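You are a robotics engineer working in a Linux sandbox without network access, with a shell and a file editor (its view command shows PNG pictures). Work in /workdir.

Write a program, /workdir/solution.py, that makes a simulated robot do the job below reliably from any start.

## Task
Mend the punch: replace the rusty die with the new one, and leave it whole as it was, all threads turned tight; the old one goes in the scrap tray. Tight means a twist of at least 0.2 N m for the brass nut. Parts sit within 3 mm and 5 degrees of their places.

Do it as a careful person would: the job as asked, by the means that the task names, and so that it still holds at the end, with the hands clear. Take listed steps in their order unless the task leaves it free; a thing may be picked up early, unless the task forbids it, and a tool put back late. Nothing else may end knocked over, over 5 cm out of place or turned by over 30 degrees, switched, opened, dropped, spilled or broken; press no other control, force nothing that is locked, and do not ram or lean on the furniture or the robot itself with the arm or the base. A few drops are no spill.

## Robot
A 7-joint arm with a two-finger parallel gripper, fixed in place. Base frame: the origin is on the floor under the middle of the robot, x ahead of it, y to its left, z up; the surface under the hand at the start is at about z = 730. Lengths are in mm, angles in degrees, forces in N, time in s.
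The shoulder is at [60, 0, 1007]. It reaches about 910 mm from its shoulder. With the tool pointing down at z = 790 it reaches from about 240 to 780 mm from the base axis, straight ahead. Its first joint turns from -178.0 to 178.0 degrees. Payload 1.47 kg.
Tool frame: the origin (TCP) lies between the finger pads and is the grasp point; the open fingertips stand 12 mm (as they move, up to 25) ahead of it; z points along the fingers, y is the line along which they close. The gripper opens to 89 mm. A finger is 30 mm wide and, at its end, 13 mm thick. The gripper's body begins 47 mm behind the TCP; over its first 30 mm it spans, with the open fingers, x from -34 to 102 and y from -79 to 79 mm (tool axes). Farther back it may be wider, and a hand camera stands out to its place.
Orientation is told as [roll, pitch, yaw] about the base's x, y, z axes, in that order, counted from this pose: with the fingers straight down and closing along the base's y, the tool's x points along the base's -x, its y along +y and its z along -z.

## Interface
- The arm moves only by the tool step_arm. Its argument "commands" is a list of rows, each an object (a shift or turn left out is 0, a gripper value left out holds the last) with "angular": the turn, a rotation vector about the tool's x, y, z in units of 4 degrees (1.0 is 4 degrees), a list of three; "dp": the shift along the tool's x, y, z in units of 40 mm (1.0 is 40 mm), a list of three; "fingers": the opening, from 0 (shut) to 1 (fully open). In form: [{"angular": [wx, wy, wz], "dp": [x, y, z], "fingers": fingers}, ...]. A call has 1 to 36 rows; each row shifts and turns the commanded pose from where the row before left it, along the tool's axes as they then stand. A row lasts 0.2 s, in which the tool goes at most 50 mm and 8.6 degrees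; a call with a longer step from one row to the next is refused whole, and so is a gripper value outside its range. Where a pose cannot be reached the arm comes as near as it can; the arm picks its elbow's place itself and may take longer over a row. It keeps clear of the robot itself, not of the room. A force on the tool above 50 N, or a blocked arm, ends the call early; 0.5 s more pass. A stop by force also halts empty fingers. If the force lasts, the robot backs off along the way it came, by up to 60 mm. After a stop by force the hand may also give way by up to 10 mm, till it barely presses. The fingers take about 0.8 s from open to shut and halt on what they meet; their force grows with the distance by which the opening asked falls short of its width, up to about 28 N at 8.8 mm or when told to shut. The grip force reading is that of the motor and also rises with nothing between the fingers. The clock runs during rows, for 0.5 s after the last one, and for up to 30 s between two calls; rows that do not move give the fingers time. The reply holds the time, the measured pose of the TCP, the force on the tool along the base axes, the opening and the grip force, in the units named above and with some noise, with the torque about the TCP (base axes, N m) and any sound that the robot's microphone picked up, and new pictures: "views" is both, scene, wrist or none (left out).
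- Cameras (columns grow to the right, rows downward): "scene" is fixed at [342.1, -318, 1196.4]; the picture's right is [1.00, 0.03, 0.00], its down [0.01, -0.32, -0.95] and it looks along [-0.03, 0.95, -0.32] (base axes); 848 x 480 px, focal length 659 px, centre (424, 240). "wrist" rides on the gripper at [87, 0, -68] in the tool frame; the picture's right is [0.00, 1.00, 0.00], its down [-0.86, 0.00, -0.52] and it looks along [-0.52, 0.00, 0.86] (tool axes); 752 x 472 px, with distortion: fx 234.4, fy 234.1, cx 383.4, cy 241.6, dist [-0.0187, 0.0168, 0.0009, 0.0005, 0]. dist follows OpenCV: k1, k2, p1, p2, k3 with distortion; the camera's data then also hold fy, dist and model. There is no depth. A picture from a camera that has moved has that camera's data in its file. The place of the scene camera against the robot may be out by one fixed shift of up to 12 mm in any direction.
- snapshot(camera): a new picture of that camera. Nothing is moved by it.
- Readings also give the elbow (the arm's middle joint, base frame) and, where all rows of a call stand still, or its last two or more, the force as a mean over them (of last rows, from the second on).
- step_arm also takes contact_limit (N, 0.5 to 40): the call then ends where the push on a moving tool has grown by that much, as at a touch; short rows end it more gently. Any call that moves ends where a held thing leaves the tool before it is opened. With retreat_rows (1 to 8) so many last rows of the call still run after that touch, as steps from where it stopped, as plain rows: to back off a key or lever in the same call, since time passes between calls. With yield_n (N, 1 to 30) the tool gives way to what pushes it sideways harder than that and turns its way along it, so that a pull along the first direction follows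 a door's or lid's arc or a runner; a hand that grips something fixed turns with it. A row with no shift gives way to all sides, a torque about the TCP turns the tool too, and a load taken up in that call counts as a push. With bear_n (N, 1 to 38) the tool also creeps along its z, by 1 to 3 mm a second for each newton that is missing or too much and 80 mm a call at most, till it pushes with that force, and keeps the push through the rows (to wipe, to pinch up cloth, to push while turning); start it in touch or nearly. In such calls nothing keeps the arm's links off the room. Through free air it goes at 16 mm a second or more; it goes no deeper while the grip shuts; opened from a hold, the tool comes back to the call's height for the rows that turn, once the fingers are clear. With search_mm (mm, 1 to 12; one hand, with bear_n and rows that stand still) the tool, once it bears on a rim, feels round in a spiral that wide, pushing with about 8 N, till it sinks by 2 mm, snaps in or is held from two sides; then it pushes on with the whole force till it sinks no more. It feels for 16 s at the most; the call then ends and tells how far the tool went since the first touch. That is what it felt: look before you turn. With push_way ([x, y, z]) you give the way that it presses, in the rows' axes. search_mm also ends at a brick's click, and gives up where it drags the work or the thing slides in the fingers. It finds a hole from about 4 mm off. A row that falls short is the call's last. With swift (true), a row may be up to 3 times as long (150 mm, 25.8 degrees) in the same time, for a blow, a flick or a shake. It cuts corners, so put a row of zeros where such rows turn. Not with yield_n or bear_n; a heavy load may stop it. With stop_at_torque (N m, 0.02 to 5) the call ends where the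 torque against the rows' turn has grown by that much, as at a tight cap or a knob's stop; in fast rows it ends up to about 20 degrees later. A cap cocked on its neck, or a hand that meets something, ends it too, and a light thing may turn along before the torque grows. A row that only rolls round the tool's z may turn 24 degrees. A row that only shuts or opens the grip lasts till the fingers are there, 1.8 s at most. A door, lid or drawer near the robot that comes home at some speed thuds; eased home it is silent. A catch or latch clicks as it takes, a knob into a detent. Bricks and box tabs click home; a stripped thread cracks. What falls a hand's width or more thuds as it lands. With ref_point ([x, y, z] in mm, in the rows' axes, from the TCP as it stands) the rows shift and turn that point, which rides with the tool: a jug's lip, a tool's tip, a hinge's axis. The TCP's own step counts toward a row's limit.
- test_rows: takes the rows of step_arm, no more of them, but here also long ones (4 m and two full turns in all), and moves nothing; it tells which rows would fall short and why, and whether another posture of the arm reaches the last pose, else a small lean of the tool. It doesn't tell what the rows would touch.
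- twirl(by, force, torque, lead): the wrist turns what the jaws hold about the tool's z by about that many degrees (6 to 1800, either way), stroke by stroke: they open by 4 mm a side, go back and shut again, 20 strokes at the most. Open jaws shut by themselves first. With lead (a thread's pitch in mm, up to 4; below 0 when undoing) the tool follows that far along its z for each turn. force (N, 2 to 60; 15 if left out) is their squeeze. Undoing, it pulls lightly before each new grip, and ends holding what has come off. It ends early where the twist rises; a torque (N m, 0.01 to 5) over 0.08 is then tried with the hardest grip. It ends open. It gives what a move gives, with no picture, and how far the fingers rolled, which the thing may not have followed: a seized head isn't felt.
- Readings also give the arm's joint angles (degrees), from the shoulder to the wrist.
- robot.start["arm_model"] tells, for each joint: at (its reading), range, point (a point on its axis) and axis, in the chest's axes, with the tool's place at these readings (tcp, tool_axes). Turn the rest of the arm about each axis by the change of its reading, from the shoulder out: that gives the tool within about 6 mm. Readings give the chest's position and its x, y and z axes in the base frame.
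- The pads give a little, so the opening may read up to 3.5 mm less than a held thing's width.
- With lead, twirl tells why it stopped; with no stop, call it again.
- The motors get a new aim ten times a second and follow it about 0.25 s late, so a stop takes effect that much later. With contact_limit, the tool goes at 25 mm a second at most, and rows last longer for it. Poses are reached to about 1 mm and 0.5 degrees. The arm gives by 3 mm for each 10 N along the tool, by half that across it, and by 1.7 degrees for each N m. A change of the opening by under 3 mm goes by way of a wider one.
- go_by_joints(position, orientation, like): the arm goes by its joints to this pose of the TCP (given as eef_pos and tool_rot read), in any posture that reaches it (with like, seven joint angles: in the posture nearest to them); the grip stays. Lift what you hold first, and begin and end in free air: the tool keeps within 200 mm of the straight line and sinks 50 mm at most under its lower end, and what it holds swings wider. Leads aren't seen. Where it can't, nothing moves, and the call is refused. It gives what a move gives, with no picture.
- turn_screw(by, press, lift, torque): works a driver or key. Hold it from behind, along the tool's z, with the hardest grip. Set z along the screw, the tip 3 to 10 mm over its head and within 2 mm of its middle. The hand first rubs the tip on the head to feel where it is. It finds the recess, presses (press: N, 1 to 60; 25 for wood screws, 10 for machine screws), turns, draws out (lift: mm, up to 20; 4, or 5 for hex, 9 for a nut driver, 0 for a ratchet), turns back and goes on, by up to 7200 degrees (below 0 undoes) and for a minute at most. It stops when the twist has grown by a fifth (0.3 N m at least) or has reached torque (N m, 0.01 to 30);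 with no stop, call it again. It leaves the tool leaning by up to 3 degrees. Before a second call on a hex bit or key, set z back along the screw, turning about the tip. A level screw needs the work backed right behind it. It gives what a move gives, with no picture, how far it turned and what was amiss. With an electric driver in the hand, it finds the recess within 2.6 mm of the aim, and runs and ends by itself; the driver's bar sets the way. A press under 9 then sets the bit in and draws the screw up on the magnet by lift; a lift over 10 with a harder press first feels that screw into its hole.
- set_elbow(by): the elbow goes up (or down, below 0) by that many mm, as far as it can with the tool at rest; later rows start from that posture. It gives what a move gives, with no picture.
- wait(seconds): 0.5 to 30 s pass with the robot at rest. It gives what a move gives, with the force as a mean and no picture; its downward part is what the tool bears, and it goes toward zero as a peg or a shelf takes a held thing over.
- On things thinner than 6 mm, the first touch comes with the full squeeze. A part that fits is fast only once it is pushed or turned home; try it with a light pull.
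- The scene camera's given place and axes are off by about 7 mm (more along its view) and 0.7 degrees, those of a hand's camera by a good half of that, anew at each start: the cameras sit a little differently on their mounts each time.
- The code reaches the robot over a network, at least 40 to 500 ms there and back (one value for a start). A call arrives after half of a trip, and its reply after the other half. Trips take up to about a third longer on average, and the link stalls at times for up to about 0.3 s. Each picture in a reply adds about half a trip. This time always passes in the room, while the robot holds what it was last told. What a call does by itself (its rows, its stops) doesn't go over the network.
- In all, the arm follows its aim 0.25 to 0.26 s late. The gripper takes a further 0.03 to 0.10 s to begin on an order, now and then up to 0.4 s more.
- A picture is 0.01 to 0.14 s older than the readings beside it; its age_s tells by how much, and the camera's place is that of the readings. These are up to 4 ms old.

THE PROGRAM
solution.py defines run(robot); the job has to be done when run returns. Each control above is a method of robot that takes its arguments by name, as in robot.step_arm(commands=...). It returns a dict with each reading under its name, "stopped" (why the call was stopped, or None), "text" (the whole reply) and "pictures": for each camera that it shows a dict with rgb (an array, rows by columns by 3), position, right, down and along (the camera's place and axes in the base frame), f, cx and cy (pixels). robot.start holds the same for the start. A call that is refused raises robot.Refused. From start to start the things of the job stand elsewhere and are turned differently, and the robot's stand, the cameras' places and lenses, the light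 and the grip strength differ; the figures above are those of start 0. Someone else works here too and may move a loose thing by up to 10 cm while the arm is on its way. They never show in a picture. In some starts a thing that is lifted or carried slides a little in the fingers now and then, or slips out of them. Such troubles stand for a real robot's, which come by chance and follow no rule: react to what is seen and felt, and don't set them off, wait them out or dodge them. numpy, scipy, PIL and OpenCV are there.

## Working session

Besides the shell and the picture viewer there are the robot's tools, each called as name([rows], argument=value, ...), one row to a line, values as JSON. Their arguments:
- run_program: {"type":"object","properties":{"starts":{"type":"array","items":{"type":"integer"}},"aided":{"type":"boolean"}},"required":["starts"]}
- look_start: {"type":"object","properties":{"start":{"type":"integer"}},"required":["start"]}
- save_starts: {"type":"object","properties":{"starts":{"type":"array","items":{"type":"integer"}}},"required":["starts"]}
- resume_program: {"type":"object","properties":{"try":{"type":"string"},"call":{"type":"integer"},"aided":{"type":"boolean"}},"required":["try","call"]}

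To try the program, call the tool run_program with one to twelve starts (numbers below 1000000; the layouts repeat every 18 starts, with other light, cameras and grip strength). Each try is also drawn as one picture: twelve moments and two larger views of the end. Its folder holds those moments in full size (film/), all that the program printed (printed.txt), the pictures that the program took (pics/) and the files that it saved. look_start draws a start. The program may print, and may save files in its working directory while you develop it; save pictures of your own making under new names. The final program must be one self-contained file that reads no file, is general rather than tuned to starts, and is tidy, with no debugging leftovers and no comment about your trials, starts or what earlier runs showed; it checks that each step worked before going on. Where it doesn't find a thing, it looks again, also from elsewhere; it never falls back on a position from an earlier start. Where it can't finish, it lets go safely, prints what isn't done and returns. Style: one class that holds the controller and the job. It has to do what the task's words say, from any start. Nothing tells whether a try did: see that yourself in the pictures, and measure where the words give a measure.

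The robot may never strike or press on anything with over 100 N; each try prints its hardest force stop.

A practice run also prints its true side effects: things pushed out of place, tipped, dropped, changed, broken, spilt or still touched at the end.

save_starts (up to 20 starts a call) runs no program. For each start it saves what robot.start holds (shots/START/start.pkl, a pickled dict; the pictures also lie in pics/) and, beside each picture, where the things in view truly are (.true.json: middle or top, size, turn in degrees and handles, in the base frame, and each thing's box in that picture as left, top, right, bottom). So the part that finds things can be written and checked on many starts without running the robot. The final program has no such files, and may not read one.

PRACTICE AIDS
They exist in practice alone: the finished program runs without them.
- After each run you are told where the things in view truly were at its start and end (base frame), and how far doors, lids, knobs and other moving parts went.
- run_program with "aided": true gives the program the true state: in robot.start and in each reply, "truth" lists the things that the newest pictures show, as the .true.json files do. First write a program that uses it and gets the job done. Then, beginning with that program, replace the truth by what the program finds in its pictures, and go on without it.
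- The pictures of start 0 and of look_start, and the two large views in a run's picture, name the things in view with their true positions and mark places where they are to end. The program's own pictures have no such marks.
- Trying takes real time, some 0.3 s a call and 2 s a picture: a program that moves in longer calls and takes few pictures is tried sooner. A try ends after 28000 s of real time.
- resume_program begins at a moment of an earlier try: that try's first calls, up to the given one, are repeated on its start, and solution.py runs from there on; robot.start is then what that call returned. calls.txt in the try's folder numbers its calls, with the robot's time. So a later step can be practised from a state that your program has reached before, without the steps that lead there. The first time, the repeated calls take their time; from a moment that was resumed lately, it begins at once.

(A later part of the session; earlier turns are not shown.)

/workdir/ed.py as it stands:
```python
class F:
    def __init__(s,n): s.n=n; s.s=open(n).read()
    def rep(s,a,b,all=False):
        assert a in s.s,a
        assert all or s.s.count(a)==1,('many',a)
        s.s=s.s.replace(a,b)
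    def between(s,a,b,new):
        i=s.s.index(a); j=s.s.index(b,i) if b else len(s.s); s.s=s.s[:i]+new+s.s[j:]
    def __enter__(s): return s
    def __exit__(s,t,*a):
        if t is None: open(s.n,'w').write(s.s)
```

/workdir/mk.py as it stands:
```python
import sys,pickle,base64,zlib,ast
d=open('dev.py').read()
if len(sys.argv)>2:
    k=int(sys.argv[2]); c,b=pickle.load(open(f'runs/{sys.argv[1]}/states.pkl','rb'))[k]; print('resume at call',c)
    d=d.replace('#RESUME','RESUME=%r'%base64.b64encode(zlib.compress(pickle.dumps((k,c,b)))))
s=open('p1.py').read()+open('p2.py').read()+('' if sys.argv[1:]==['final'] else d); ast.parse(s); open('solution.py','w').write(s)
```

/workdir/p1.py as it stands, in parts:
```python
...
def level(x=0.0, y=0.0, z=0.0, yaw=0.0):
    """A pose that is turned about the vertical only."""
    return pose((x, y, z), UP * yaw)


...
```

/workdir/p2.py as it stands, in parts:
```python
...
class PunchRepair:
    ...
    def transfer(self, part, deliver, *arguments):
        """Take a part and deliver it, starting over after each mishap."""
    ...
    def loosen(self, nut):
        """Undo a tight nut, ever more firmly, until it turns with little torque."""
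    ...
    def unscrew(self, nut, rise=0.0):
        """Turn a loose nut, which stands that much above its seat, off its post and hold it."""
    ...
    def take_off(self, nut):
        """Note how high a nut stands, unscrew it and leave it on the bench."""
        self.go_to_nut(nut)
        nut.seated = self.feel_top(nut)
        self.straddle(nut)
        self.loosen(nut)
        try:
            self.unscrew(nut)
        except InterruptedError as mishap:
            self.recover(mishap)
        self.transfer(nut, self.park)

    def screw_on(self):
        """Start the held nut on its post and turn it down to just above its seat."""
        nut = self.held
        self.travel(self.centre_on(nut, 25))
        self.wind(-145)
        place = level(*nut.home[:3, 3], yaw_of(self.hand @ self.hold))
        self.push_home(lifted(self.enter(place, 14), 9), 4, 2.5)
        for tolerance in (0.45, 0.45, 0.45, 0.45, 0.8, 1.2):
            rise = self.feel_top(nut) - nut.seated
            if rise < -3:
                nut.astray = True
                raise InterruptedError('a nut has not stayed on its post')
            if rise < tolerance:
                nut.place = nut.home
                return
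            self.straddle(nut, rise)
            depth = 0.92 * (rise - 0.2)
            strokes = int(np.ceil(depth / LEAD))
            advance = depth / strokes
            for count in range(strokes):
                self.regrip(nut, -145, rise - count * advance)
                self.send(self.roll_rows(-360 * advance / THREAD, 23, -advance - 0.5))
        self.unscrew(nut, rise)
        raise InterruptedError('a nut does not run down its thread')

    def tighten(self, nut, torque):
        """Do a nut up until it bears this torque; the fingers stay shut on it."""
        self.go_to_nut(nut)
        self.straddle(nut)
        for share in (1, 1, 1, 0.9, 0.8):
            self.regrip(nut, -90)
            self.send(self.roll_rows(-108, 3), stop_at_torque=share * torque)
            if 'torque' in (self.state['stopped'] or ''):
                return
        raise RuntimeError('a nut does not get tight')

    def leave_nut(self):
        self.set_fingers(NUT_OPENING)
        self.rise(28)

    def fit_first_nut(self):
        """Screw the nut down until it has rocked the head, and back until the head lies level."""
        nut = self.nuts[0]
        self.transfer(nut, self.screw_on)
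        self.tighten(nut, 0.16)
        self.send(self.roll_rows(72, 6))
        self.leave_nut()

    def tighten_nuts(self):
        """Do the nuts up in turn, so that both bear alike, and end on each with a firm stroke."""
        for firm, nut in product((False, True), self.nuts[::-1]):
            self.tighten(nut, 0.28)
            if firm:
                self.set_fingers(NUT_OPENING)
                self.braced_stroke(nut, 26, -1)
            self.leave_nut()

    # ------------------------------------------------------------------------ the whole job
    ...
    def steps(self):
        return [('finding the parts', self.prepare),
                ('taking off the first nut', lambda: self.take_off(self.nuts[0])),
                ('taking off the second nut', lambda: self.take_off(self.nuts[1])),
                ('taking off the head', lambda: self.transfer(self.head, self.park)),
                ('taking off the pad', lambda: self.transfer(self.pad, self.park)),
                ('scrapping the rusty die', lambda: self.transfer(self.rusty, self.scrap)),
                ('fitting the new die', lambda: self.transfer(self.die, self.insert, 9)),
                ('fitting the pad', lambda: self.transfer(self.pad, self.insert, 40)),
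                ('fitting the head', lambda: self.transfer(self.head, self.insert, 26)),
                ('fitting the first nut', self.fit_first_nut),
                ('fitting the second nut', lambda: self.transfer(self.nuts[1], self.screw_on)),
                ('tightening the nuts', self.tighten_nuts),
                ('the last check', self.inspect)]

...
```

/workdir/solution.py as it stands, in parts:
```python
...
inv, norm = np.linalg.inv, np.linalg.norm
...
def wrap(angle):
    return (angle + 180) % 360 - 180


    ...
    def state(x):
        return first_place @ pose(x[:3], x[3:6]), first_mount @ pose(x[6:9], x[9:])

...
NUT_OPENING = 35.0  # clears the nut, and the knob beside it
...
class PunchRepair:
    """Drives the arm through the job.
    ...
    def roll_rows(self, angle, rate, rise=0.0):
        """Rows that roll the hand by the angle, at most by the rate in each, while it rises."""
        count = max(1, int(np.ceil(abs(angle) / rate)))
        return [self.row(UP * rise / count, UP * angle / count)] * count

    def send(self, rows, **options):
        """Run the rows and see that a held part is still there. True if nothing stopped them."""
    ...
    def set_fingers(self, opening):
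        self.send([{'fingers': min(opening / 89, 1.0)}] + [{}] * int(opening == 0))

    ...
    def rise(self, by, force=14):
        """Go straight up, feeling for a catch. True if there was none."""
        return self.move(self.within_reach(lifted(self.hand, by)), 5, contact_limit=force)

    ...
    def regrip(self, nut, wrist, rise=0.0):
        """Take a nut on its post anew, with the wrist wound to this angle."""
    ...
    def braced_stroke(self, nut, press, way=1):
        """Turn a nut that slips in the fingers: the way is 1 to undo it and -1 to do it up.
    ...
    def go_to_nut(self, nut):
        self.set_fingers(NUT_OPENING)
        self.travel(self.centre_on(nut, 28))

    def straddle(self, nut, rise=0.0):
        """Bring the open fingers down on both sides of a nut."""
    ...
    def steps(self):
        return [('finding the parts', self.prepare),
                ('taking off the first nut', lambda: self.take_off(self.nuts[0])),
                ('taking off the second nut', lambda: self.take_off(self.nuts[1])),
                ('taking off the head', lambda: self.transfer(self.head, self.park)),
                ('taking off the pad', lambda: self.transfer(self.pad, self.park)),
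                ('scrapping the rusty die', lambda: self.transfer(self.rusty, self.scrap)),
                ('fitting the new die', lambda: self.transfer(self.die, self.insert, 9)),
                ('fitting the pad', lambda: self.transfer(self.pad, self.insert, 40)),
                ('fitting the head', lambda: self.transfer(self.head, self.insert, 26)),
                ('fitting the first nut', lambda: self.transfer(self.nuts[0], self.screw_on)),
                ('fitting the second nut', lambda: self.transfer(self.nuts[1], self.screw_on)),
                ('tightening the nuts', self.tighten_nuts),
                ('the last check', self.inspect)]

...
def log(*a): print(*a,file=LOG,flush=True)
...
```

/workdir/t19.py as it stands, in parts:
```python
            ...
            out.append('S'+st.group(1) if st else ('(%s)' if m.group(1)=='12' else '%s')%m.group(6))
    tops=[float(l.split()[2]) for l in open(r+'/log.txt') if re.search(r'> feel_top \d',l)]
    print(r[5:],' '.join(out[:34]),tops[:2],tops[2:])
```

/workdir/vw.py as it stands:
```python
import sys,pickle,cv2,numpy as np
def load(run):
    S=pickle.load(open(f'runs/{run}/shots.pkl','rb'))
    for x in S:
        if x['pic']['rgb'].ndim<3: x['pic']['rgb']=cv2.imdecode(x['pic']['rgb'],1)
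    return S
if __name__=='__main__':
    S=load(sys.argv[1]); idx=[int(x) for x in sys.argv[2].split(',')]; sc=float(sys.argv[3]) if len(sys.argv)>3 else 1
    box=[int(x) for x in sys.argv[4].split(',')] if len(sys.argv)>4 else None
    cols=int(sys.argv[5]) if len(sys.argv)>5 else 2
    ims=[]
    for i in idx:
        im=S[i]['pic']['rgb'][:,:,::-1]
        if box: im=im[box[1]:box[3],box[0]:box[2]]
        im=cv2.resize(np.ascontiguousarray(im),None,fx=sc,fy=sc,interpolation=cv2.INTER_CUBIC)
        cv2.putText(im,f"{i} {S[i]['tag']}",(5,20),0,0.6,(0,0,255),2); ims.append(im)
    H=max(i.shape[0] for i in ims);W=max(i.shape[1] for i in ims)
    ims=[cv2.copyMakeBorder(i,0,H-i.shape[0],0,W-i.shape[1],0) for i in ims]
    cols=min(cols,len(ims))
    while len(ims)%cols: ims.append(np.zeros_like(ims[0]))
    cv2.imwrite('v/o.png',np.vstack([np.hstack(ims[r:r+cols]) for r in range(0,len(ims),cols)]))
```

```bash
cd /workdir && kill -- -$(cat /tmp/bash_jobs.1000/3b7efdddb190/pid) 2>/dev/null; head -8 /tmp/bash_jobs.1000/3b7efdddb190/stdout; cat > exp_bal2.py <<'EOF'

_last=[[None,0.0,0],[None,0.0,0]]
def _ang(self,i):
    st=self.state; self.send([{}],views='wrist'); l=_last[i]; SHOTS.pop()
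    t=[t for t in self.state['truth'] if 'nut' in t['name'] and norm(np.array(t['centre'][:2])-self.nuts[i].home[:2,3])<9]
    self.state=dict(self.state,stopped=st['stopped'])
    if t:
        if l[0] is not None: l[1]+=wrap(t[0]['yaw']-l[0])
        l[0]=t[0]['yaw']; l[2]='%d%d'%(t[0]['centre'][2]%10,t[0]['foot_top_z'][0]%10)
    return l[1]
_regrip=PunchRepair.regrip; _leave=PunchRepair.leave_nut; _tighten=PunchRepair.tighten; _cur=[None]
def _rg(self,nut,*a):
    _regrip(self,nut,*a)
    if _cur[0] is not None: _ang(self,_cur[0])
def _ti(self,nut,t):
    i=_cur[0]=int(nut is self.nuts[1]); _tighten(self,nut,t); log('PROBE stop','LR'[i],_ang(self,i),_last[i][2])
def _lv(self):
    _leave(self); i=_cur[0]; log('PROBE left','LR'[i],_ang(self,i),_last[i][2]); _cur[0]=None
PunchRepair.regrip=_rg; PunchRepair.tighten=_ti; PunchRepair.leave_nut=_lv
_inspect=PunchRepair.inspect
def _probe(self):
    _inspect(self)
    for i in (1,0):
        nut=self.nuts[i]; self.go_to_nut(nut); a0=_ang(self,i); self.straddle(nut); out=[]
        for press in (20,28,28,28):
            self.braced_stroke(nut,press,1); a=_ang(self,i)
            if a>a0+25: break
        for s in range(3):
            self.regrip(nut,110); a=_ang(self,i)
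            for k in range(10):
                out.append('%.0f:%s'%(a,_last[i][2]))
                if _last[i][2][0]!='3': break
                self.send(self.roll_rows(6,3)); a=_ang(self,i)
            if _last[i][2][0]!='3': break
        log('PROBE flip','LR'[i],'final',a0,'flip',a,'past',a-a0,' '.join(out))
        self.regrip(nut,-90); self.send(self.roll_rows(-108,3),stop_at_torque=0.28)
        self.set_fingers(NUT_OPENING); self.rise(28)
PunchRepair.inspect=_probe
EOF
python mk.py && cat exp_bal2.py >> solution.py && python -c "import ast;ast.parse(open('solution.py').read())"
```

```text
510 'head', '(79.3,-1.3,34.6|-2.4,t42.1)', 0.53) (79.3,-1.3,34.5|-2.4,t42.1) 0.75 paint 1.00 [[(1175, 0.57), (472, 0.07), (1108, 0.57), (1076, 0.84)],
519 'head', '(107.7,19.8,72.4|-23.8,t150.3)', 0.41) (-56.8,-24.9,74.6|-89.3,t87.2) 0.29 paint 1.00 [[(1337, 0.05), (0, None), (0, None), (0, None)], [
529 'head', '(113.1,6.0,16.3|-0.1,t24.4)', 0.87) (113.1,6.0,16.3|-0.1,t24.4) 0.87 paint 1.00 [[(1259, 1.0), (972, 1.0), (1243, 1.0), (552, 1.0)], [(25
539 'head', '(112.9,5.9,15.9|0.0,t24.7)', 0.8) (112.9,5.9,15.9|0.0,t24.7) 0.80 paint 0.99 [[(1242, 0.99), (1055, 0.97), (1206, 0.99), (1244, 1.0)], [(
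566 'head', '(202.7,-4.0,-1.0|-59.9,t0.6)', 0.92) (202.7,-4.0,-1.0|-59.9,t0.7) 0.92 paint 1.00 [[(1240, 1.0), (1243, 1.0), (1221, 1.0), (1241, 1.0)], 
588 'head', '(210.2,4.5,-0.9|-55.4,t0.1)', 0.93) (210.2,4.5,-0.9|-55.4,t0.1) 0.93 paint 0.99 [[(1219, 0.99), (1116, 0.99), (1218, 1.0), (1239, 1.0)], 
24
start0 236 'pad', '(219.5,-65.9,-1.2|2.6,t0.1)', 0.93) -> (219.5,-65.8,-1.2|2.6,t0.2) 0.93 7s
```

run_program(starts=[198,199,200,201,202,203,205,207,208,209,210,214], aided=true)

```text
start 198: the program ran to its end; ended at 1798 s after 941 calls; force stops 0; side effects: none; picture: runs/048_start198/film.png
truly, at the start (base frame, mm): die middle [464.0, 469.0, 739.0], turned -152.0 degrees; stripper pad middle [304.0, 431.0, 777.0], turned -45.0 degrees; punch head middle [304.0, 431.0, 795.0], turned -45.0 degrees; brass nut middle [269.0, 467.0, 803.0], turned -45.0 degrees; brass nut middle [339.0, 396.0, 803.0], turned -45.0 degrees; rusty die middle [304.0, 431.0, 761.0], turned -45.0 degrees; scrap tray top [205.0, 686.0, 734.0], turned -45.0 degrees; scrap tray middle [205.0, 686.0, 745.0], turned -45.0 degrees
truly, at the end (base frame, mm): die middle [304.0, 431.0, 761.0], turned -45.0 degrees; stripper pad middle [304.0, 432.0, 778.0], turned -45.0 degrees; punch head middle [304.0, 432.0, 797.0], turned -45.0 degrees; brass nut middle [269.0, 467.0, 803.0], turned -51.0 degrees; brass nut middle [339.0, 396.0, 807.0], turned -41.0 degrees; rusty die middle [203.0, 686.0, 743.0], turned 44.0 degrees; scrap tray top [205.0, 686.0, 734.0], turned -45.0 degrees; leaflet middle [579.0, 583.0, 863.0], turned -47.0 degrees; scrap tray middle [205.0, 686.0, 745.0], turned -45.0 degrees
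Trying again: a nut does not run down its thread.
Stopped: a nut does not come off. Not done: fitting the second nut, tightening the nuts, the last check.

start 199: the program ran to its end; ended at 1266 s after 773 calls; force stops 0; side effects: none; picture: runs/048_start199/film.png
truly, at the start (base frame, mm): die middle [387.0, 403.0, 739.0], turned 139.0 degrees; stripper pad middle [198.0, 537.0, 777.0], turned -45.0 degrees; punch head middle [198.0, 537.0, 795.0], turned -45.0 degrees; brass nut middle [163.0, 573.0, 803.0], turned -45.0 degrees; brass nut middle [233.0, 502.0, 803.0], turned -45.0 degrees; rusty die middle [198.0, 537.0, 761.0], turned -45.0 degrees; scrap tray top [302.0, 623.0, 734.0], turned -130.0 degrees; scrap tray middle [302.0, 623.0, 745.0], turned -130.0 degrees
truly, at the end (base frame, mm): die middle [198.0, 537.0, 761.0], turned -45.0 degrees; stripper pad middle [198.0, 537.0, 777.0], turned -45.0 degrees; punch head middle [198.0, 538.0, 796.0], turned -45.0 degrees; brass nut middle [163.0, 573.0, 803.0], turned 15.0 degrees; brass nut middle [233.0, 502.0, 804.0], turned 7.0 degrees; rusty die middle [304.0, 624.0, 743.0], turned -39.0 degrees; scrap tray top [302.0, 623.0, 734.0], turned -130.0 degrees; scrap tray middle [302.0, 623.0, 745.0], turned -130.0 degrees; leaflet middle [482.0, 773.0, 863.0], turned -40.0 degrees
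The punch has its new die, and the rusty one is in the scrap tray.

start 200: the program ran to its end; ended at 1753 s after 1088 calls; force stops 0; side effects: none; picture: runs/048_start200/film.png
truly, at the start (base frame, mm): die middle [340.0, 408.0, 739.0], turned -115.0 degrees; stripper pad middle [163.0, 502.0, 777.0], turned -45.0 degrees; punch head middle [163.0, 502.0, 795.0], turned -45.0 degrees; brass nut middle [127.0, 537.0, 803.0], turned -45.0 degrees; brass nut middle [198.0, 467.0, 803.0], turned -45.0 degrees; rusty die middle [163.0, 502.0, 761.0], turned -45.0 degrees; scrap tray top [63.0, 757.0, 734.0], turned -45.0 degrees; scrap tray middle [63.0, 757.0, 745.0], turned -45.0 degrees
truly, at the end (base frame, mm): die middle [163.0, 502.0, 761.0], turned -45.0 degrees; stripper pad middle [163.0, 502.0, 777.0], turned -45.0 degrees; punch head middle [163.0, 503.0, 796.0], turned -45.0 degrees; brass nut middle [127.0, 537.0, 803.0], turned 178.0 degrees; rusty die middle [64.0, 759.0, 743.0], turned -135.0 degrees; scrap tray top [64.0, 757.0, 734.0], turned -45.0 degrees; scrap tray middle [64.0, 757.0, 745.0], turned -45.0 degrees; leaflet middle [416.0, 669.0, 863.0], turned -56.0 degrees
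Trying again: a nut does not run down its thread.
The punch has its new die, and the rusty one is in the scrap tray.

start 201: the program ran to its end; ended at 1136 s after 777 calls; force stops 0; side effects: none; picture: runs/048_start201/film.png
truly, at the start (base frame, mm): die middle [529.0, 530.0, 739.0], turned -103.0 degrees; stripper pad middle [339.0, 537.0, 777.0], turned -45.0 degrees; punch head middle [339.0, 537.0, 795.0], turned -45.0 degrees; brass nut middle [304.0, 573.0, 803.0], turned -45.0 degrees; brass nut middle [375.0, 502.0, 803.0], turned -45.0 degrees; rusty die middle [339.0, 537.0, 761.0], turned -45.0 degrees; scrap tray top [240.0, 792.0, 734.0], turned -45.0 degrees
truly, at the end (base frame, mm): die middle [339.0, 538.0, 761.0], turned -45.0 degrees; stripper pad middle [340.0, 537.0, 777.0], turned -45.0 degrees; punch head middle [339.0, 538.0, 796.0], turned -45.0 degrees; brass nut middle [304.0, 573.0, 803.0], turned -122.0 degrees; brass nut middle [375.0, 502.0, 804.0], turned -56.0 degrees; rusty die middle [243.0, 806.0, 743.0], turned -133.0 degrees; scrap tray top [240.0, 792.0, 734.0], turned -45.0 degrees; scrap tray middle [240.0, 792.0, 745.0], turned -45.0 degrees; leaflet middle [496.0, 851.0, 863.0], turned -58.0 degrees
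The punch has its new die, and the rusty one is in the scrap tray.

start 202: the program ran to its end; ended at 1296 s after 498 calls; force stops 0; side effects: none; picture: runs/048_start202/film.png
truly, at the start (base frame, mm): die middle [282.0, 573.0, 739.0], turned 150.0 degrees; stripper pad middle [127.0, 537.0, 777.0], turned -45.0 degrees; punch head middle [127.0, 537.0, 795.0], turned -45.0 degrees; brass nut middle [92.0, 573.0, 803.0], turned -45.0 degrees; brass nut middle [163.0, 502.0, 803.0], turned -45.0 degrees; rusty die middle [127.0, 537.0, 761.0], turned -45.0 degrees; scrap tray top [28.0, 792.0, 734.0], turned -45.0 degrees
truly, at the end (base frame, mm): die middle [127.0, 538.0, 761.0], turned -45.0 degrees; stripper pad middle [127.0, 537.0, 777.0], turned -46.0 degrees; punch head middle [275.0, 404.0, 794.0], turned 74.0 degrees; brass nut middle [-44.0, 580.0, 737.0], turned -170.0 degrees; brass nut middle [157.0, 367.0, 737.0], turned -149.0 degrees; rusty die middle [26.0, 808.0, 743.0], turned -136.0 degrees; scrap tray top [28.0, 792.0, 734.0], turned -45.0 degrees
Trying again: the nut slipped out of the fingers.
Trying again: the fingers missed the nut.
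Trying again: the new die slipped out of the fingers.
Trying again: the pad slipped out of the fingers.
Trying again: the head slipped out of the fingers.
Stopped: the head is not to be seen. Not done: fitting the head, fitting the first nut, fitting the second nut, tightening the nuts, the last check.

start 203: the program ran to its end; ended at 4314 s after 2286 calls; force stops 0; side effects: none; picture: runs/048_start203/film.png
truly, at the start (base frame, mm): die middle [519.0, 403.0, 739.0], turned 50.0 degrees; stripper pad middle [304.0, 431.0, 777.0], turned -45.0 degrees; punch head middle [304.0, 431.0, 795.0], turned -45.0 degrees; brass nut middle [269.0, 467.0, 803.0], turned -45.0 degrees; brass nut middle [339.0, 396.0, 803.0], turned -45.0 degrees; rusty die middle [304.0, 431.0, 761.0], turned -45.0 degrees; scrap tray top [205.0, 686.0, 734.0], turned -45.0 degrees
truly, at the end (base frame, mm): die middle [305.0, 431.0, 761.0], turned -45.0 degrees; stripper pad middle [305.0, 431.0, 777.0], turned -45.0 degrees; punch head middle [304.0, 432.0, 796.0], turned -45.0 degrees; brass nut middle [269.0, 467.0, 803.0], turned 54.0 degrees; brass nut middle [339.0, 396.0, 804.0], turned 95.0 degrees; rusty die middle [204.0, 685.0, 743.0], turned 45.0 degrees; scrap tray top [205.0, 686.0, 734.0], turned -45.0 degrees; scrap tray middle [205.0, 686.0, 745.0], turned -45.0 degrees; leaflet middle [596.0, 634.0, 863.0], turned -41.0 degrees
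Trying again: a nut does not run down its thread.
Trying again: a nut does not run down its thread.
Trying again: a nut does not run down its thread.
Trying again: a nut does not run down its thread.
Trying again: a nut does not run down its thread.
Trying again: a nut does not run down its thread.
The punch has its new die, and the rusty one is in the scrap tray.

start 205: the program ran to its end; ended at 1255 s after 673 calls; force stops 0; side effects: none; picture: runs/048_start205/film.png
truly, at the start (base frame, mm): die middle [378.0, 385.0, 739.0], turned -39.0 degrees; stripper pad middle [163.0, 502.0, 777.0], turned -45.0 degrees; punch head middle [163.0, 502.0, 795.0], turned -45.0 degrees; brass nut middle [127.0, 537.0, 803.0], turned -45.0 degrees; brass nut middle [198.0, 467.0, 803.0], turned -45.0 degrees; rusty die middle [163.0, 502.0, 761.0], turned -45.0 degrees; scrap tray top [63.0, 757.0, 734.0], turned -45.0 degrees
truly, at the end (base frame, mm): die middle [163.0, 502.0, 761.0], turned -45.0 degrees; stripper pad middle [163.0, 502.0, 778.0], turned -45.0 degrees; punch head middle [162.0, 503.0, 797.0], turned -45.0 degrees; brass nut middle [127.0, 537.0, 803.0], turned -88.0 degrees; brass nut middle [198.0, 467.0, 807.0], turned 139.0 degrees; rusty die middle [65.0, 760.0, 743.0], turned -136.0 degrees; scrap tray top [63.0, 757.0, 734.0], turned -45.0 degrees; leaflet middle [376.0, 744.0, 863.0], turned -41.0 degrees; scrap tray middle [63.0, 757.0, 745.0], turned -45.0 degrees
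Stopped: a nut does not come off. Not done: fitting the second nut, tightening the nuts, the last check.

start 207: the program ran to its end; ended at 1278 s after 812 calls; force stops 0; side effects: none; picture: runs/048_start207/film.png
truly, at the start (base frame, mm): die middle [528.0, 103.0, 739.0], turned -151.0 degrees; stripper pad middle [420.0, 290.0, 777.0], turned -90.0 degrees; punch head middle [420.0, 290.0, 795.0], turned -90.0 degrees; brass nut middle [420.0, 340.0, 803.0], turned -90.0 degrees; brass nut middle [420.0, 240.0, 803.0], turned -90.0 degrees; rusty die middle [420.0, 290.0, 761.0], turned -90.0 degrees; scrap tray top [558.0, 238.0, 734.0], turned -174.0 degrees; scrap tray middle [558.0, 238.0, 745.0], turned -174.0 degrees; leaflet middle [774.0, 333.0, 863.0], turned -86.0 degrees
truly, at the end (base frame, mm): die middle [420.0, 290.0, 761.0], turned -90.0 degrees; stripper pad middle [420.0, 290.0, 777.0], turned -90.0 degrees; punch head middle [420.0, 290.0, 795.0], turned -90.0 degrees; brass nut middle [420.0, 340.0, 803.0], turned -137.0 degrees; brass nut middle [420.0, 240.0, 803.0], turned 157.0 degrees; rusty die middle [559.0, 238.0, 743.0], turned -85.0 degrees; scrap tray top [558.0, 238.0, 734.0], turned -174.0 degrees; scrap tray middle [558.0, 238.0, 745.0], turned -174.0 degrees; leaflet middle [774.0, 333.0, 863.0], turned -86.0 degrees
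The punch has its new die, and the rusty one is in the scrap tray.

start 208: the program ran to its end; ended at 1508 s after 854 calls; force stops 0; side effects: none; picture: runs/048_start208/film.png
truly, at the start (base frame, mm): die middle [524.0, 95.0, 739.0], turned 126.0 degrees; stripper pad middle [420.0, 240.0, 777.0], turned -90.0 degrees; punch head middle [420.0, 240.0, 795.0], turned -90.0 degrees; brass nut middle [420.0, 290.0, 803.0], turned -90.0 degrees; brass nut middle [420.0, 190.0, 803.0], turned -90.0 degrees; rusty die middle [420.0, 240.0, 761.0], turned -90.0 degrees; scrap tray top [530.0, 490.0, 734.0], turned -90.0 degrees
truly, at the end (base frame, mm): die middle [421.0, 240.0, 761.0], turned -90.0 degrees; stripper pad middle [420.0, 240.0, 777.0], turned -90.0 degrees; punch head middle [420.0, 240.0, 796.0], turned -90.0 degrees; brass nut middle [420.0, 290.0, 803.0], turned -144.0 degrees; brass nut middle [420.0, 190.0, 804.0], turned 18.0 degrees; rusty die middle [530.0, 490.0, 743.0], turned -180.0 degrees; scrap tray top [530.0, 490.0, 734.0], turned -90.0 degrees; scrap tray middle [530.0, 490.0, 745.0], turned -90.0 degrees; leaflet middle [739.0, 271.0, 863.0], turned -86.0 degrees
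Trying again: the rusty die slipped out of the fingers.
The punch has its new die, and the rusty one is in the scrap tray.

start 209: the program ran to its end; ended at 2287 s after 1491 calls; force stops 0; side effects: none; picture: runs/048_start209/film.png
truly, at the start (base frame, mm): die middle [401.0, 348.0, 739.0], turned 166.0 degrees; stripper pad middle [304.0, 502.0, 777.0], turned -45.0 degrees; punch head middle [304.0, 502.0, 795.0], turned -45.0 degrees; brass nut middle [269.0, 537.0, 803.0], turned -45.0 degrees; brass nut middle [339.0, 467.0, 803.0], turned -45.0 degrees; rusty die middle [304.0, 502.0, 761.0], turned -45.0 degrees; scrap tray top [205.0, 757.0, 734.0], turned -45.0 degrees
truly, at the end (base frame, mm): die middle [305.0, 502.0, 761.0], turned -45.0 degrees; stripper pad middle [305.0, 502.0, 777.0], turned -45.0 degrees; punch head middle [304.0, 503.0, 796.0], turned -45.0 degrees; brass nut middle [269.0, 537.0, 803.0], turned -175.0 degrees; brass nut middle [339.0, 467.0, 804.0], turned -82.0 degrees; rusty die middle [208.0, 763.0, 743.0], turned -136.0 degrees; scrap tray top [205.0, 757.0, 734.0], turned -45.0 degrees; scrap tray middle [205.0, 757.0, 745.0], turned -45.0 degrees; leaflet middle [554.0, 746.0, 863.0], turned -52.0 degrees
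Trying again: a nut does not run down its thread.
Trying again: a nut does not run down its thread.
Trying again: a nut does not run down its thread.
The punch has its new die, and the rusty one is in the scrap tray.

start 210: the program ran to its end; ended at 1225 s after 749 calls; force stops 0; side effects: none; picture: runs/048_start210/film.png
truly, at the start (base frame, mm): die middle [286.0, 609.0, 739.0], turned 112.0 degrees; stripper pad middle [198.0, 467.0, 777.0], turned -45.0 degrees; punch head middle [198.0, 467.0, 795.0], turned -45.0 degrees; brass nut middle [163.0, 502.0, 803.0], turned -45.0 degrees; brass nut middle [233.0, 431.0, 803.0], turned -45.0 degrees; rusty die middle [198.0, 467.0, 761.0], turned -45.0 degrees
truly, at the end (base frame, mm): die middle [198.0, 467.0, 761.0], turned -45.0 degrees; stripper pad middle [198.0, 467.0, 777.0], turned -45.0 degrees; punch head middle [198.0, 467.0, 795.0], turned -45.0 degrees; brass nut middle [163.0, 502.0, 803.0], turned -111.0 degrees; brass nut middle [233.0, 431.0, 804.0], turned -98.0 degrees; rusty die middle [101.0, 723.0, 743.0], turned -135.0 degrees; scrap tray middle [99.0, 721.0, 745.0], turned -45.0 degrees; leaflet middle [420.0, 738.0, 863.0], turned -36.0 degrees
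The punch has its new die, and the rusty one is in the scrap tray.

start 214: the program ran to its end; ended at 1236 s after 809 calls; force stops 0; side effects: none; picture: runs/048_start214/film.png
truly, at the start (base frame, mm): die middle [488.0, -33.0, 739.0], turned 80.0 degrees; stripper pad middle [420.0, 190.0, 777.0], turned -90.0 degrees; punch head middle [420.0, 190.0, 795.0], turned -90.0 degrees; brass nut middle [420.0, 240.0, 803.0], turned -90.0 degrees; brass nut middle [420.0, 140.0, 803.0], turned -90.0 degrees; rusty die middle [420.0, 190.0, 761.0], turned -90.0 degrees; scrap tray top [530.0, 440.0, 734.0], turned -90.0 degrees; scrap tray middle [530.0, 440.0, 745.0], turned -90.0 degrees
truly, at the end (base frame, mm): die middle [420.0, 190.0, 761.0], turned -90.0 degrees; stripper pad middle [421.0, 190.0, 777.0], turned -90.0 degrees; punch head middle [420.0, 190.0, 796.0], turned -90.0 degrees; brass nut middle [420.0, 240.0, 803.0], turned -176.0 degrees; brass nut middle [420.0, 140.0, 804.0], turned -108.0 degrees; rusty die middle [532.0, 440.0, 743.0], turned 180.0 degrees; scrap tray top [530.0, 440.0, 734.0], turned -90.0 degrees; scrap tray middle [530.0, 440.0, 745.0], turned -90.0 degrees; leaflet middle [651.0, 90.0, 863.0], turned -85.0 degrees
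The punch has its new die, and the rusty one is in the scrap tray.
```

```bash
cd /workdir; for r in runs/048*; do echo == $r; grep -hE "PROBE|> feel_top [0-9]|> recover" $r/log.txt | sed -e 's/  > feel_top//' | cut -c1-60 | tr '\n' ';' | cut -c1-1100; echo; done
```

```text
== runs/048_start198
 106.1; 106.0; 113.5; 106.9; 106.5;PROBE stop L -346.0 35;PROBE left L -274.0 35; 113.8; 109.3; 109.5; 109.2; 109.2; 109.1;  > recover a nut does not run down its thread; 113.7; 109.2; 109.2; 109.0; 109.0; 108.9;

== runs/048_start199
 106.1; 106.1; 113.5; 106.8; 106.4;PROBE stop L -301.0 35;PROBE left L -229.0 36; 113.6; 107.0; 106.5;PROBE stop R 0.0 46;PROBE left R 0.0 46;PROBE stop L -229.0 36;PROBE left L -229.0 36;PROBE stop R 0.0 46;PROBE left R -54.0 46;PROBE stop L -228.0 36;PROBE left L -233.0 36;PROBE flip R final -54.0 flip 12.0 past 66.0 12:46;PROBE flip L final -232.0 flip -144.0 past 88.0 -189:36 -189;

== runs/048_start200
 106.2; 106.1; 113.7; 106.9; 106.4;PROBE stop L -318.0 35;PROBE left L -246.0 35; 113.6; 109.5; 109.2; 108.9; 108.8; 108.8;  > recover a nut does not run down its thread; 113.5; 108.2; 107.1; 107.0; 107.0; 106.9;PROBE stop R 1.0 47;PROBE left R 1.0 47;PROBE stop L -241.0 35;PROBE left L -241.0 35;PROBE stop R 1.0 47;PROBE left R -34.0 47;PROBE stop L -240.0 36;PROBE left L -246.0 36;PROBE flip R final -34.0 flip 34.0 past 68.0 34:47;PROBE flip L final -243.0 flip -204.0 past 39.0 -207:35 -207;

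== runs/048_start201
 106.3; 106.1; 113.5; 107.3; 106.4;PROBE stop L -257.0 35;PROBE left L -185.0 36; 113.6; 106.7; 106.7; 106.3;PROBE stop R 0.0 46;PROBE left R 0.0 46;PROBE stop L -185.0 36;PROBE left L -185.0 36;PROBE stop R 0.0 46;PROBE left R -48.0 46;PROBE stop L -185.0 36;PROBE left L -188.0 36;PROBE flip R final -47.0 flip 17.0 past 64.0 17:46;PROBE flip L final -187.0 flip -70.0 past 117.0 -94:36 -88:3;

== runs/048_start202
 106.1; 105.9;  > recover the nut slipped out of the fingers;  > recover the fingers missed the nut;  > recover the new die slipped out of the fingers;  > recover the pad slipped out of the fingers;  > recover the head slipped out of the fingers;

== runs/048_start203
 106.3; 106.1; 113.5; 107.3; 106.5;PROBE stop L -330.0 35;PROBE left L -258.0 35; 113.6; 109.2; 109.4; 109.3; 109.1; 109.0;  > recover a nut does not run down its thread; 113.5; 109.4; 108.5; 108.5; 108.6; 108.5;  > recover a nut does not run down its thread; 113.7; 109.1; 108.9; 108.6; 108.8; 108.9;  > recover a nut does not run down its thread; 113.7; 109.2; 109.1; 109.1; 109.1; 109.0;  > recover a nut does not run down its thread; 113.6; 109.0; 109.0; 109.0; 108.5; 108.4;  > recover a nut does not run down its thread; 113.5; 108.9; 108.5; 108.5; 108.7; 108.6;  > recover a nut does not run down its thread; 113.7; 109.1; 108.1; 107.0; 106.8;PROBE stop R 0.0 47;PROBE left R 0.0 47;PROBE stop L -242.0 35;PROBE left L -242.0 35;PROBE stop R 0.0 47;PROBE left R -46.0 46;PROBE stop L -241.0 36;PROBE left L -248.0 36;PROBE flip R final -46.0 flip 19.0 past 65.0 19:47;PROBE flip L final -246.0 flip -148.0 past 98.0 -180:36 -180;

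== runs/048_start205
 106.1; 106.1; 113.5; 107.1; 106.1;PROBE stop L -297.0 35;PROBE left L -230.0 35; 113.7; 110.0; 109.8; 109.7; 108.9; 109.1;

== runs/048_start207
 106.2; 106.2; 113.6; 106.9; 106.4;PROBE stop L -231.0 36;PROBE left L -159.0 36; 113.5; 107.1; 106.4;PROBE stop R -102.0 36;PROBE left R -102.0 36;PROBE stop L -159.0 36;PROBE left L -159.0 36;PROBE stop R -103.0 36;PROBE left R -116.0 36;PROBE stop L -159.0 36;PROBE left L -163.0 36;PROBE flip R final -116.0 flip -54.0 past 62.0 -54:46;PROBE flip L final -163.0 flip -96.0 past 67.0 -107:36 -101:;

== runs/048_start208
 106.2; 106.1;  > recover the rusty die slipped out of the fingers; 113.6; 106.9; 106.6;PROBE stop L -333.0 35;PROBE left L -261.0 35; 113.7; 108.6; 108.8; 106.9; 106.7;PROBE stop R 0.0 46;PROBE left R 0.0 46;PROBE stop L -261.0 36;PROBE left L -261.0 36;PROBE stop R 0.0 46;PROBE left R -36.0 46;PROBE stop L -260.0 36;PROBE left L -264.0 36;PROBE flip R final -35.0 flip 32.0 past 67.0 32:47;PROBE flip L final -263.0 flip -93.0 past 170.0 -196:36 -195;

== runs/048_start209
 106.0; 106.2; 113.5; 106.6; 106.6; 105.9;PROBE stop L -231.0 35;PROBE left L -159.0 35; 113.7; 108.7; 108.9; 108.2; 107.9; 108.0;  > recover a nut does not run down its thread; 113.6; 108.2; 108.5; 108.5; 108.3; 108.5;  > recover a nut does not run down its thread; 113.5; 108.4; 108.3; 108.4; 108.5; 108.6;  > recover a nut does not run down its thread; 113.6; 107.0; 106.8; 106.9; 106.7;PROBE stop R 0.0 47;PROBE left R 0.0 47;PROBE stop L -156.0 36;PROBE left L -156.0 36;PROBE stop R -1.0 47;PROBE left R -57.0 46;PROBE stop L -155.0 36;PROBE left L -160.0 36;PROBE flip R final -57.0 flip -1.0 past 56.0 -1:47;PROBE flip L final -159.0 flip -101.0 past 58.0 -107:36 -107;

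== runs/048_start210
 106.2; 106.1; 113.5; 107.1; 106.4;PROBE stop L -238.0 35;PROBE left L -167.0 36; 113.7; 106.9; 106.1;PROBE stop R -20.0 46;PROBE left R -20.0 46;PROBE stop L -167.0 36;PROBE left L -167.0 36;PROBE stop R -21.0 46;PROBE left R -55.0 36;PROBE stop L -167.0 36;PROBE left L -170.0 36;PROBE flip R final -55.0 flip -6.0 past 49.0 -6:46;PROBE flip L final -170.0 flip -74.0 past 96.0 -135:36 -135:;

== runs/048_start214
 106.1; 106.2; 113.6; 106.9; 106.2;PROBE stop L -236.0 35;PROBE left L -164.0 36; 113.6; 106.9; 106.3;PROBE stop R -27.0 46;PROBE left R -27.0 46;PROBE stop L -164.0 36;PROBE left L -164.0 36;PROBE stop R -29.0 46;PROBE left R -71.0 46;PROBE stop L -163.0 36;PROBE left L -165.0 36;PROBE flip R final -70.0 flip -3.0 past 67.0 -3:46;PROBE flip L final -165.0 flip -51.0 past 114.0 -99:36 -93:3;
```

```bash
cd /workdir && cat > e_.py <<'EOF'
from ed import F
with F('p2.py') as f:
    f.rep('''        """Start the held nut on its post and turn it down to just above its seat."""
''','''        """Start the held nut on its post and turn it down to just above its seat.

        A nut that went further on its own would lever the head up at the other post.
        """
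''')
    f.rep("for tolerance in (0.45, 0.45, 0.45, 0.45, 0.8, 1.2):","for tolerance in (0.65, 0.65, 0.65, 0.65, 0.9, 1.2):")
    f.rep("depth = 0.92 * (rise - 0.2)","depth = 0.9 * (rise - 0.3)")
    f.rep('''        self.unscrew(nut, rise)
''','''        self.loosen(nut)
        self.unscrew(nut, rise)
''')
    f.rep("for share in (1, 1, 1, 0.9, 0.8):","for share in (1, 1, 1, 1, 0.9, 0.8):")
    f.between('''    def fit_first_nut(self):''','''        for firm, nut in product(''','''    def tighten_nuts(self):
        """Do the nuts up in turn, so that both bear alike, and end on each with a firm stroke.

        The first nut rocks the head before it bears, and is eased until the head lies level.
        """
        self.tighten(self.nuts[0], 0.16)
        self.send(self.roll_rows(72, 6))
        self.leave_nut()
''')
    f.rep("('fitting the first nut', self.fit_first_nut),","('fitting the first nut', lambda: self.transfer(self.nuts[0], self.screw_on)),")
EOF
python e_.py; grep -nE "recover|look_around \(|PIC.*head" runs/048_start202/log.txt | tail -42 | cut -c1-220
```

```text
369:#296 518.0 recover.set_fingers n1 (83.9,60.6,93.5|15.2,t0.1) F -0.31 0.07 0.07 Tz -0.02 w 10.3 q13 60 14 q7 -73 
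370:#297 519.8 recover.rise n6 (83.6,59.5,125.0|15.2,t0.1) F 0.4 -0.8 -0.2 Tz 0.01 w 10.3 q13 59 14 q7 -73 
371:  > recover the new die slipped out of the fingers
384:  > look_around ('new die', '(84.7,125.2,-1.0|-165.5,t0.8)', 0.92)
429:#338 598.1 recover.set_fingers n1 (-160.3,-14.1,93.2|0.2,t0.1) F -0.04 0.02 0.08 Tz 0.01 w 9.9 q13 75 28 q7 -28 
430:#339 599.9 recover.rise n6 (-160.0,-15.0,123.4|0.2,t0.1) F 0.8 0.5 -0.2 Tz -0.04 w 9.9 q13 75 29 q7 -28 
431:  > recover the pad slipped out of the fingers
445:  > look_around ('pad', '(-195.2,-0.4,-1.1|-19.6,t0.8)', 0.89)
479:  PIC 42 head(199.3,1.6,0.0|-0.0,t0)
491:#382 696.8 recover.set_fingers n1 (116.7,0.4,119.0|179.9,t0.4) F 0.05 -0.17 0.16 Tz -0.02 w 10.1 q13 94 -23 q7 112 
492:#383 698.6 recover.rise n6 (116.9,-0.3,149.3|179.9,t0.4) F -0.3 -1.5 -0.8 Tz -0.02 w 10.1 q13 94 -23 q7 114 
493:  > recover the head slipped out of the fingers
507:  > look_around ('head', '(120.0,-11.2,86.6|71.2,t92.4)', 0.1)
521:  > look_around ('head', '(-91.2,-20.7,104.1|-89.9,t96.6)', 0.17)
525:  PIC 51 head(174.6,64.5,-9.0|-5.0,t114)
528:  PIC 52 head(174.6,64.5,-9.0|-5.0,t114)
531:  PIC 53 head(174.6,64.5,-9.0|-5.0,t114)
534:  PIC 54 head(174.6,64.5,-9.0|-5.0,t114)
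535:  > look_around ('head', '(-12.2,-2.2,68.4|122.9,t173.5)', 0.03)
550:  > look_around ('head', '(173.0,44.5,27.9|-4.6,t113.5)', 0.58)
554:  PIC 59 head(174.6,64.5,-9.0|-5.0,t114) nut(141.9,-99.5,0.0|-104.0,t0)
557:  PIC 60 head(174.6,64.5,-9.0|-5.0,t114) nut(141.9,-99.5,0.0|-104.0,t0)
560:  PIC 61 head(174.6,64.5,-9.0|-5.0,t114) nut(141.9,-99.5,0.0|-104.0,t0)
563:  PIC 62 head(174.6,64.5,-9.0|-5.0,t114) nut(141.9,-99.5,0.0|-104.0,t0)
564:  > look_around ('head', '(172.4,44.4,28.3|-4.2,t112.1)', 0.61)
591:  PIC 63 head(199.3,10.1,0.0|119.0,t90)
594:  PIC 64 head(199.3,10.1,0.0|119.0,t90)
597:  PIC 65 head(199.3,10.1,0.0|119.0,t90)
600:  PIC 66 head(199.3,10.1,0.0|119.0,t90)
601:  > look_around ('head', '(93.3,26.4,68.2|82.8,t96.6)', 0.19)
616:  > look_around ('head', '(193.4,24.1,63.4|28.1,t96.0)', 0.39)
620:  PIC 71 head(199.3,10.1,0.0|119.0,t90)
623:  PIC 72 head(199.3,10.1,0.0|119.0,t90)
626:  PIC 73 head(199.3,10.1,0.0|119.0,t90)
629:  PIC 74 head(199.3,10.1,0.0|119.0,t90)
630:  > look_around ('head', '(117.8,-78.2,80.7|-159.6,t110.1)', 0.08)
644:  > look_around ('head', '(209.4,-10.1,64.1|-61.5,t90.0)', 0.53)
648:  PIC 79 head(199.3,10.1,0.0|119.0,t90)
651:  PIC 80 head(199.3,10.1,0.0|119.0,t90)
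654:  PIC 81 head(199.3,10.1,0.0|119.0,t90)
657:  PIC 82 head(199.3,10.1,0.0|119.0,t90)
658:  > look_around ('head', '(89.6,50.7,59.8|17.9,t75.9)', 0.18)
```

```bash
cd /workdir && sed -n '565,590p' runs/048_start202/log.txt | cut -c1-200; python vw.py 048_start202 59,60,61,62,63,64,65,66,75 0.8 0,0,752,472 3
```

```text
  > best_grip ('head', '(176.3,73.5,40.6|170.6,t32.9)', np.float64(45.0), 'hold', '(-8.0,22.5,-21.0|155.2,t90.0)', [30.0, 65.2], 'crowd 0.0')
#430 973.5 retrieve.take_as_it_lies.set_fingers n1 (172.0,-20.3,174.8|179.9,t0.1) F 0.12 0.06 0.11 Tz 0.01 w 56.9 q13 48 18 q7 111 
#431 974.7 take_as_it_lies.swing.travel n3 (172.0,-20.3,174.8|179.9,t0.1) F 0.4 0.0 0.5 Tz -0.01 w 56.9 q13 48 18 q7 111 
#432 978.6 take_as_it_lies.swing.travel n16 (197.3,88.7,81.3|170.5,t0.1) F 0.8 -0.4 -0.3 Tz -0.01 w 56.9 q13 50 10 q7 118 
#433 980.6 take_as_it_lies.swing.travel n7 (200.4,89.9,92.9|170.7,t32.8) F 0.4 0.1 -0.6 Tz -0.02 w 56.9 q13 33 19 q7 94 
#434 981.6 retrieve.take_as_it_lies n2 (199.7,87.5,82.1|170.6,t32.7) F 0.5 0.5 0.1 Tz 0.02 w 56.9 q13 34 18 q7 94 
#435 982.3 retrieve.take_as_it_lies.settle n1 (199.4,89.3,82.6|170.6,t33.2) F -0.5 -0.3 0.4 Tz -0.01 w 56.9 q13 33 18 q7 94 
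#436 983.1 retrieve.take_as_it_lies.settle n1 (196.9,89.0,83.3|170.6,t32.7) F -0.6 0.2 -0.2 Tz 0.03 w 56.9 q13 34 18 q7 95 
#437 983.8 retrieve.take_as_it_lies.settle n1 (198.6,88.0,82.6|170.7,t32.8) F -0.5 -0.6 0.6 Tz 0.0 w 56.9 q13 33 19 q7 94 
#438 984.6 retrieve.take_as_it_lies.settle n1 (199.5,89.0,82.9|170.7,t32.8) F 0.2 0.1 0.7 Tz 0.0 w 56.9 q13 33 19 q7 94 
#439 987.8 retrieve.take_as_it_lies n13 (176.3,72.8,39.6|170.6,t32.8) F -0.2 1.0 -0.2 Tz -0.01 w 56.9 q13 36 19 q7 94 
#440 989.1 take_as_it_lies.close_on.set_fingers n2 (176.8,73.3,39.8|170.6,t33.0) F -0.16 -0.13 0.41 Tz 0.03 w 45.2 q13 35 19 q7 94 
#441 990.3 take_as_it_lies.lift_clear.rise n3 (176.7,73.7,52.8|170.6,t33.0) F 0.3 0.0 -3.6 Tz 0.0 w 45.2 q13 35 19 q7 94 
  > free_spot (180.0,0.0,66.0|-150.0,t65.3)
#442 1001.5 lay_down.swing.travel n8 (177.3,73.6,102.8|170.3,t0.2) F 0.6 -0.7 -2.5 Tz 0.0 w 45.2 q13 52 11 q7 121 
#443 1005.0 lay_down.swing.travel n14 (178.8,-0.6,103.3|-149.9,t0.1) F 0.17 -0.19 -2.71 Tz 0.0 w 45.2 q13 48 17 q7 83 
#444 1007.9 lay_down.swing.travel n11 (178.5,1.7,100.9|-149.9,t65.0) F -0.1 0.0 -1.7 Tz 0.01 w 45.2 q13 77 15 q7 151 
#445 1008.6 retrieve.lay_down.set_down n1 (180.9,-0.6,100.7|-150.0,t65.3) F 0.3 0.7 -3.0 Tz 0.03 w 45.2 q13 77 15 q7 151 
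#446 1011.5 lay_down.set_down.lower n22 (180.7,-0.8,65.4|-150.0,t65.4) F 0.9 -0.9 -1.0 Tz 0.02 w 45.2 q13 78 14 q7 155 STOP row 11: touch
#447 1012.4 set_down.let_go.set_fingers n1 (180.7,-0.8,65.4|-150.0,t65.4) F -0.15 -0.15 -0.21 Tz -0.01 w 57.0 q13 78 14 q7 155 
#448 1014.6 retrieve.lay_down.set_down n8 (152.8,-16.7,80.9|-150.0,t65.4) F -0.7 -0.2 -0.1 Tz 0.0 w 57.0 q13 80 16 q7 154 
#449 1017.4 retrieve.lay_down.travel n11 (153.1,-17.5,90.1|-149.9,t0.4) F -0.9 -0.5 -0.5 Tz 0.0 w 57.0 q13 47 22 q7 88 
#450 1018.6 retrieve.lay_down.set_fingers n1 (153.1,-17.6,89.9|-149.9,t0.4) F 0.13 -0.14 -0.1 Tz 0.01 w 89.3 q13 47 22 q7 88 
#451 1026.6 search.look_around.travel n36 (210.8,-19.3,173.3|89.9,t0.3) F 1.5 -0.6 -0.3 Tz -0.01 w 89.3 q13 38 23 q7 -165 
#452 1027.6 search.look_around.travel n2 (210.6,-19.6,175.5|89.8,t0.3) F -0.7 -0.2 0.5 Tz -0.02 w 89.3 q13 38 23 q7 -165 
#453 1028.3 search.look_around.look n1 (210.7,-19.7,175.4|89.7,t0.2) F -0.2 0.05 -0.15 Tz 0.01 w 89.3 q13 38 23 q7 -165 
```

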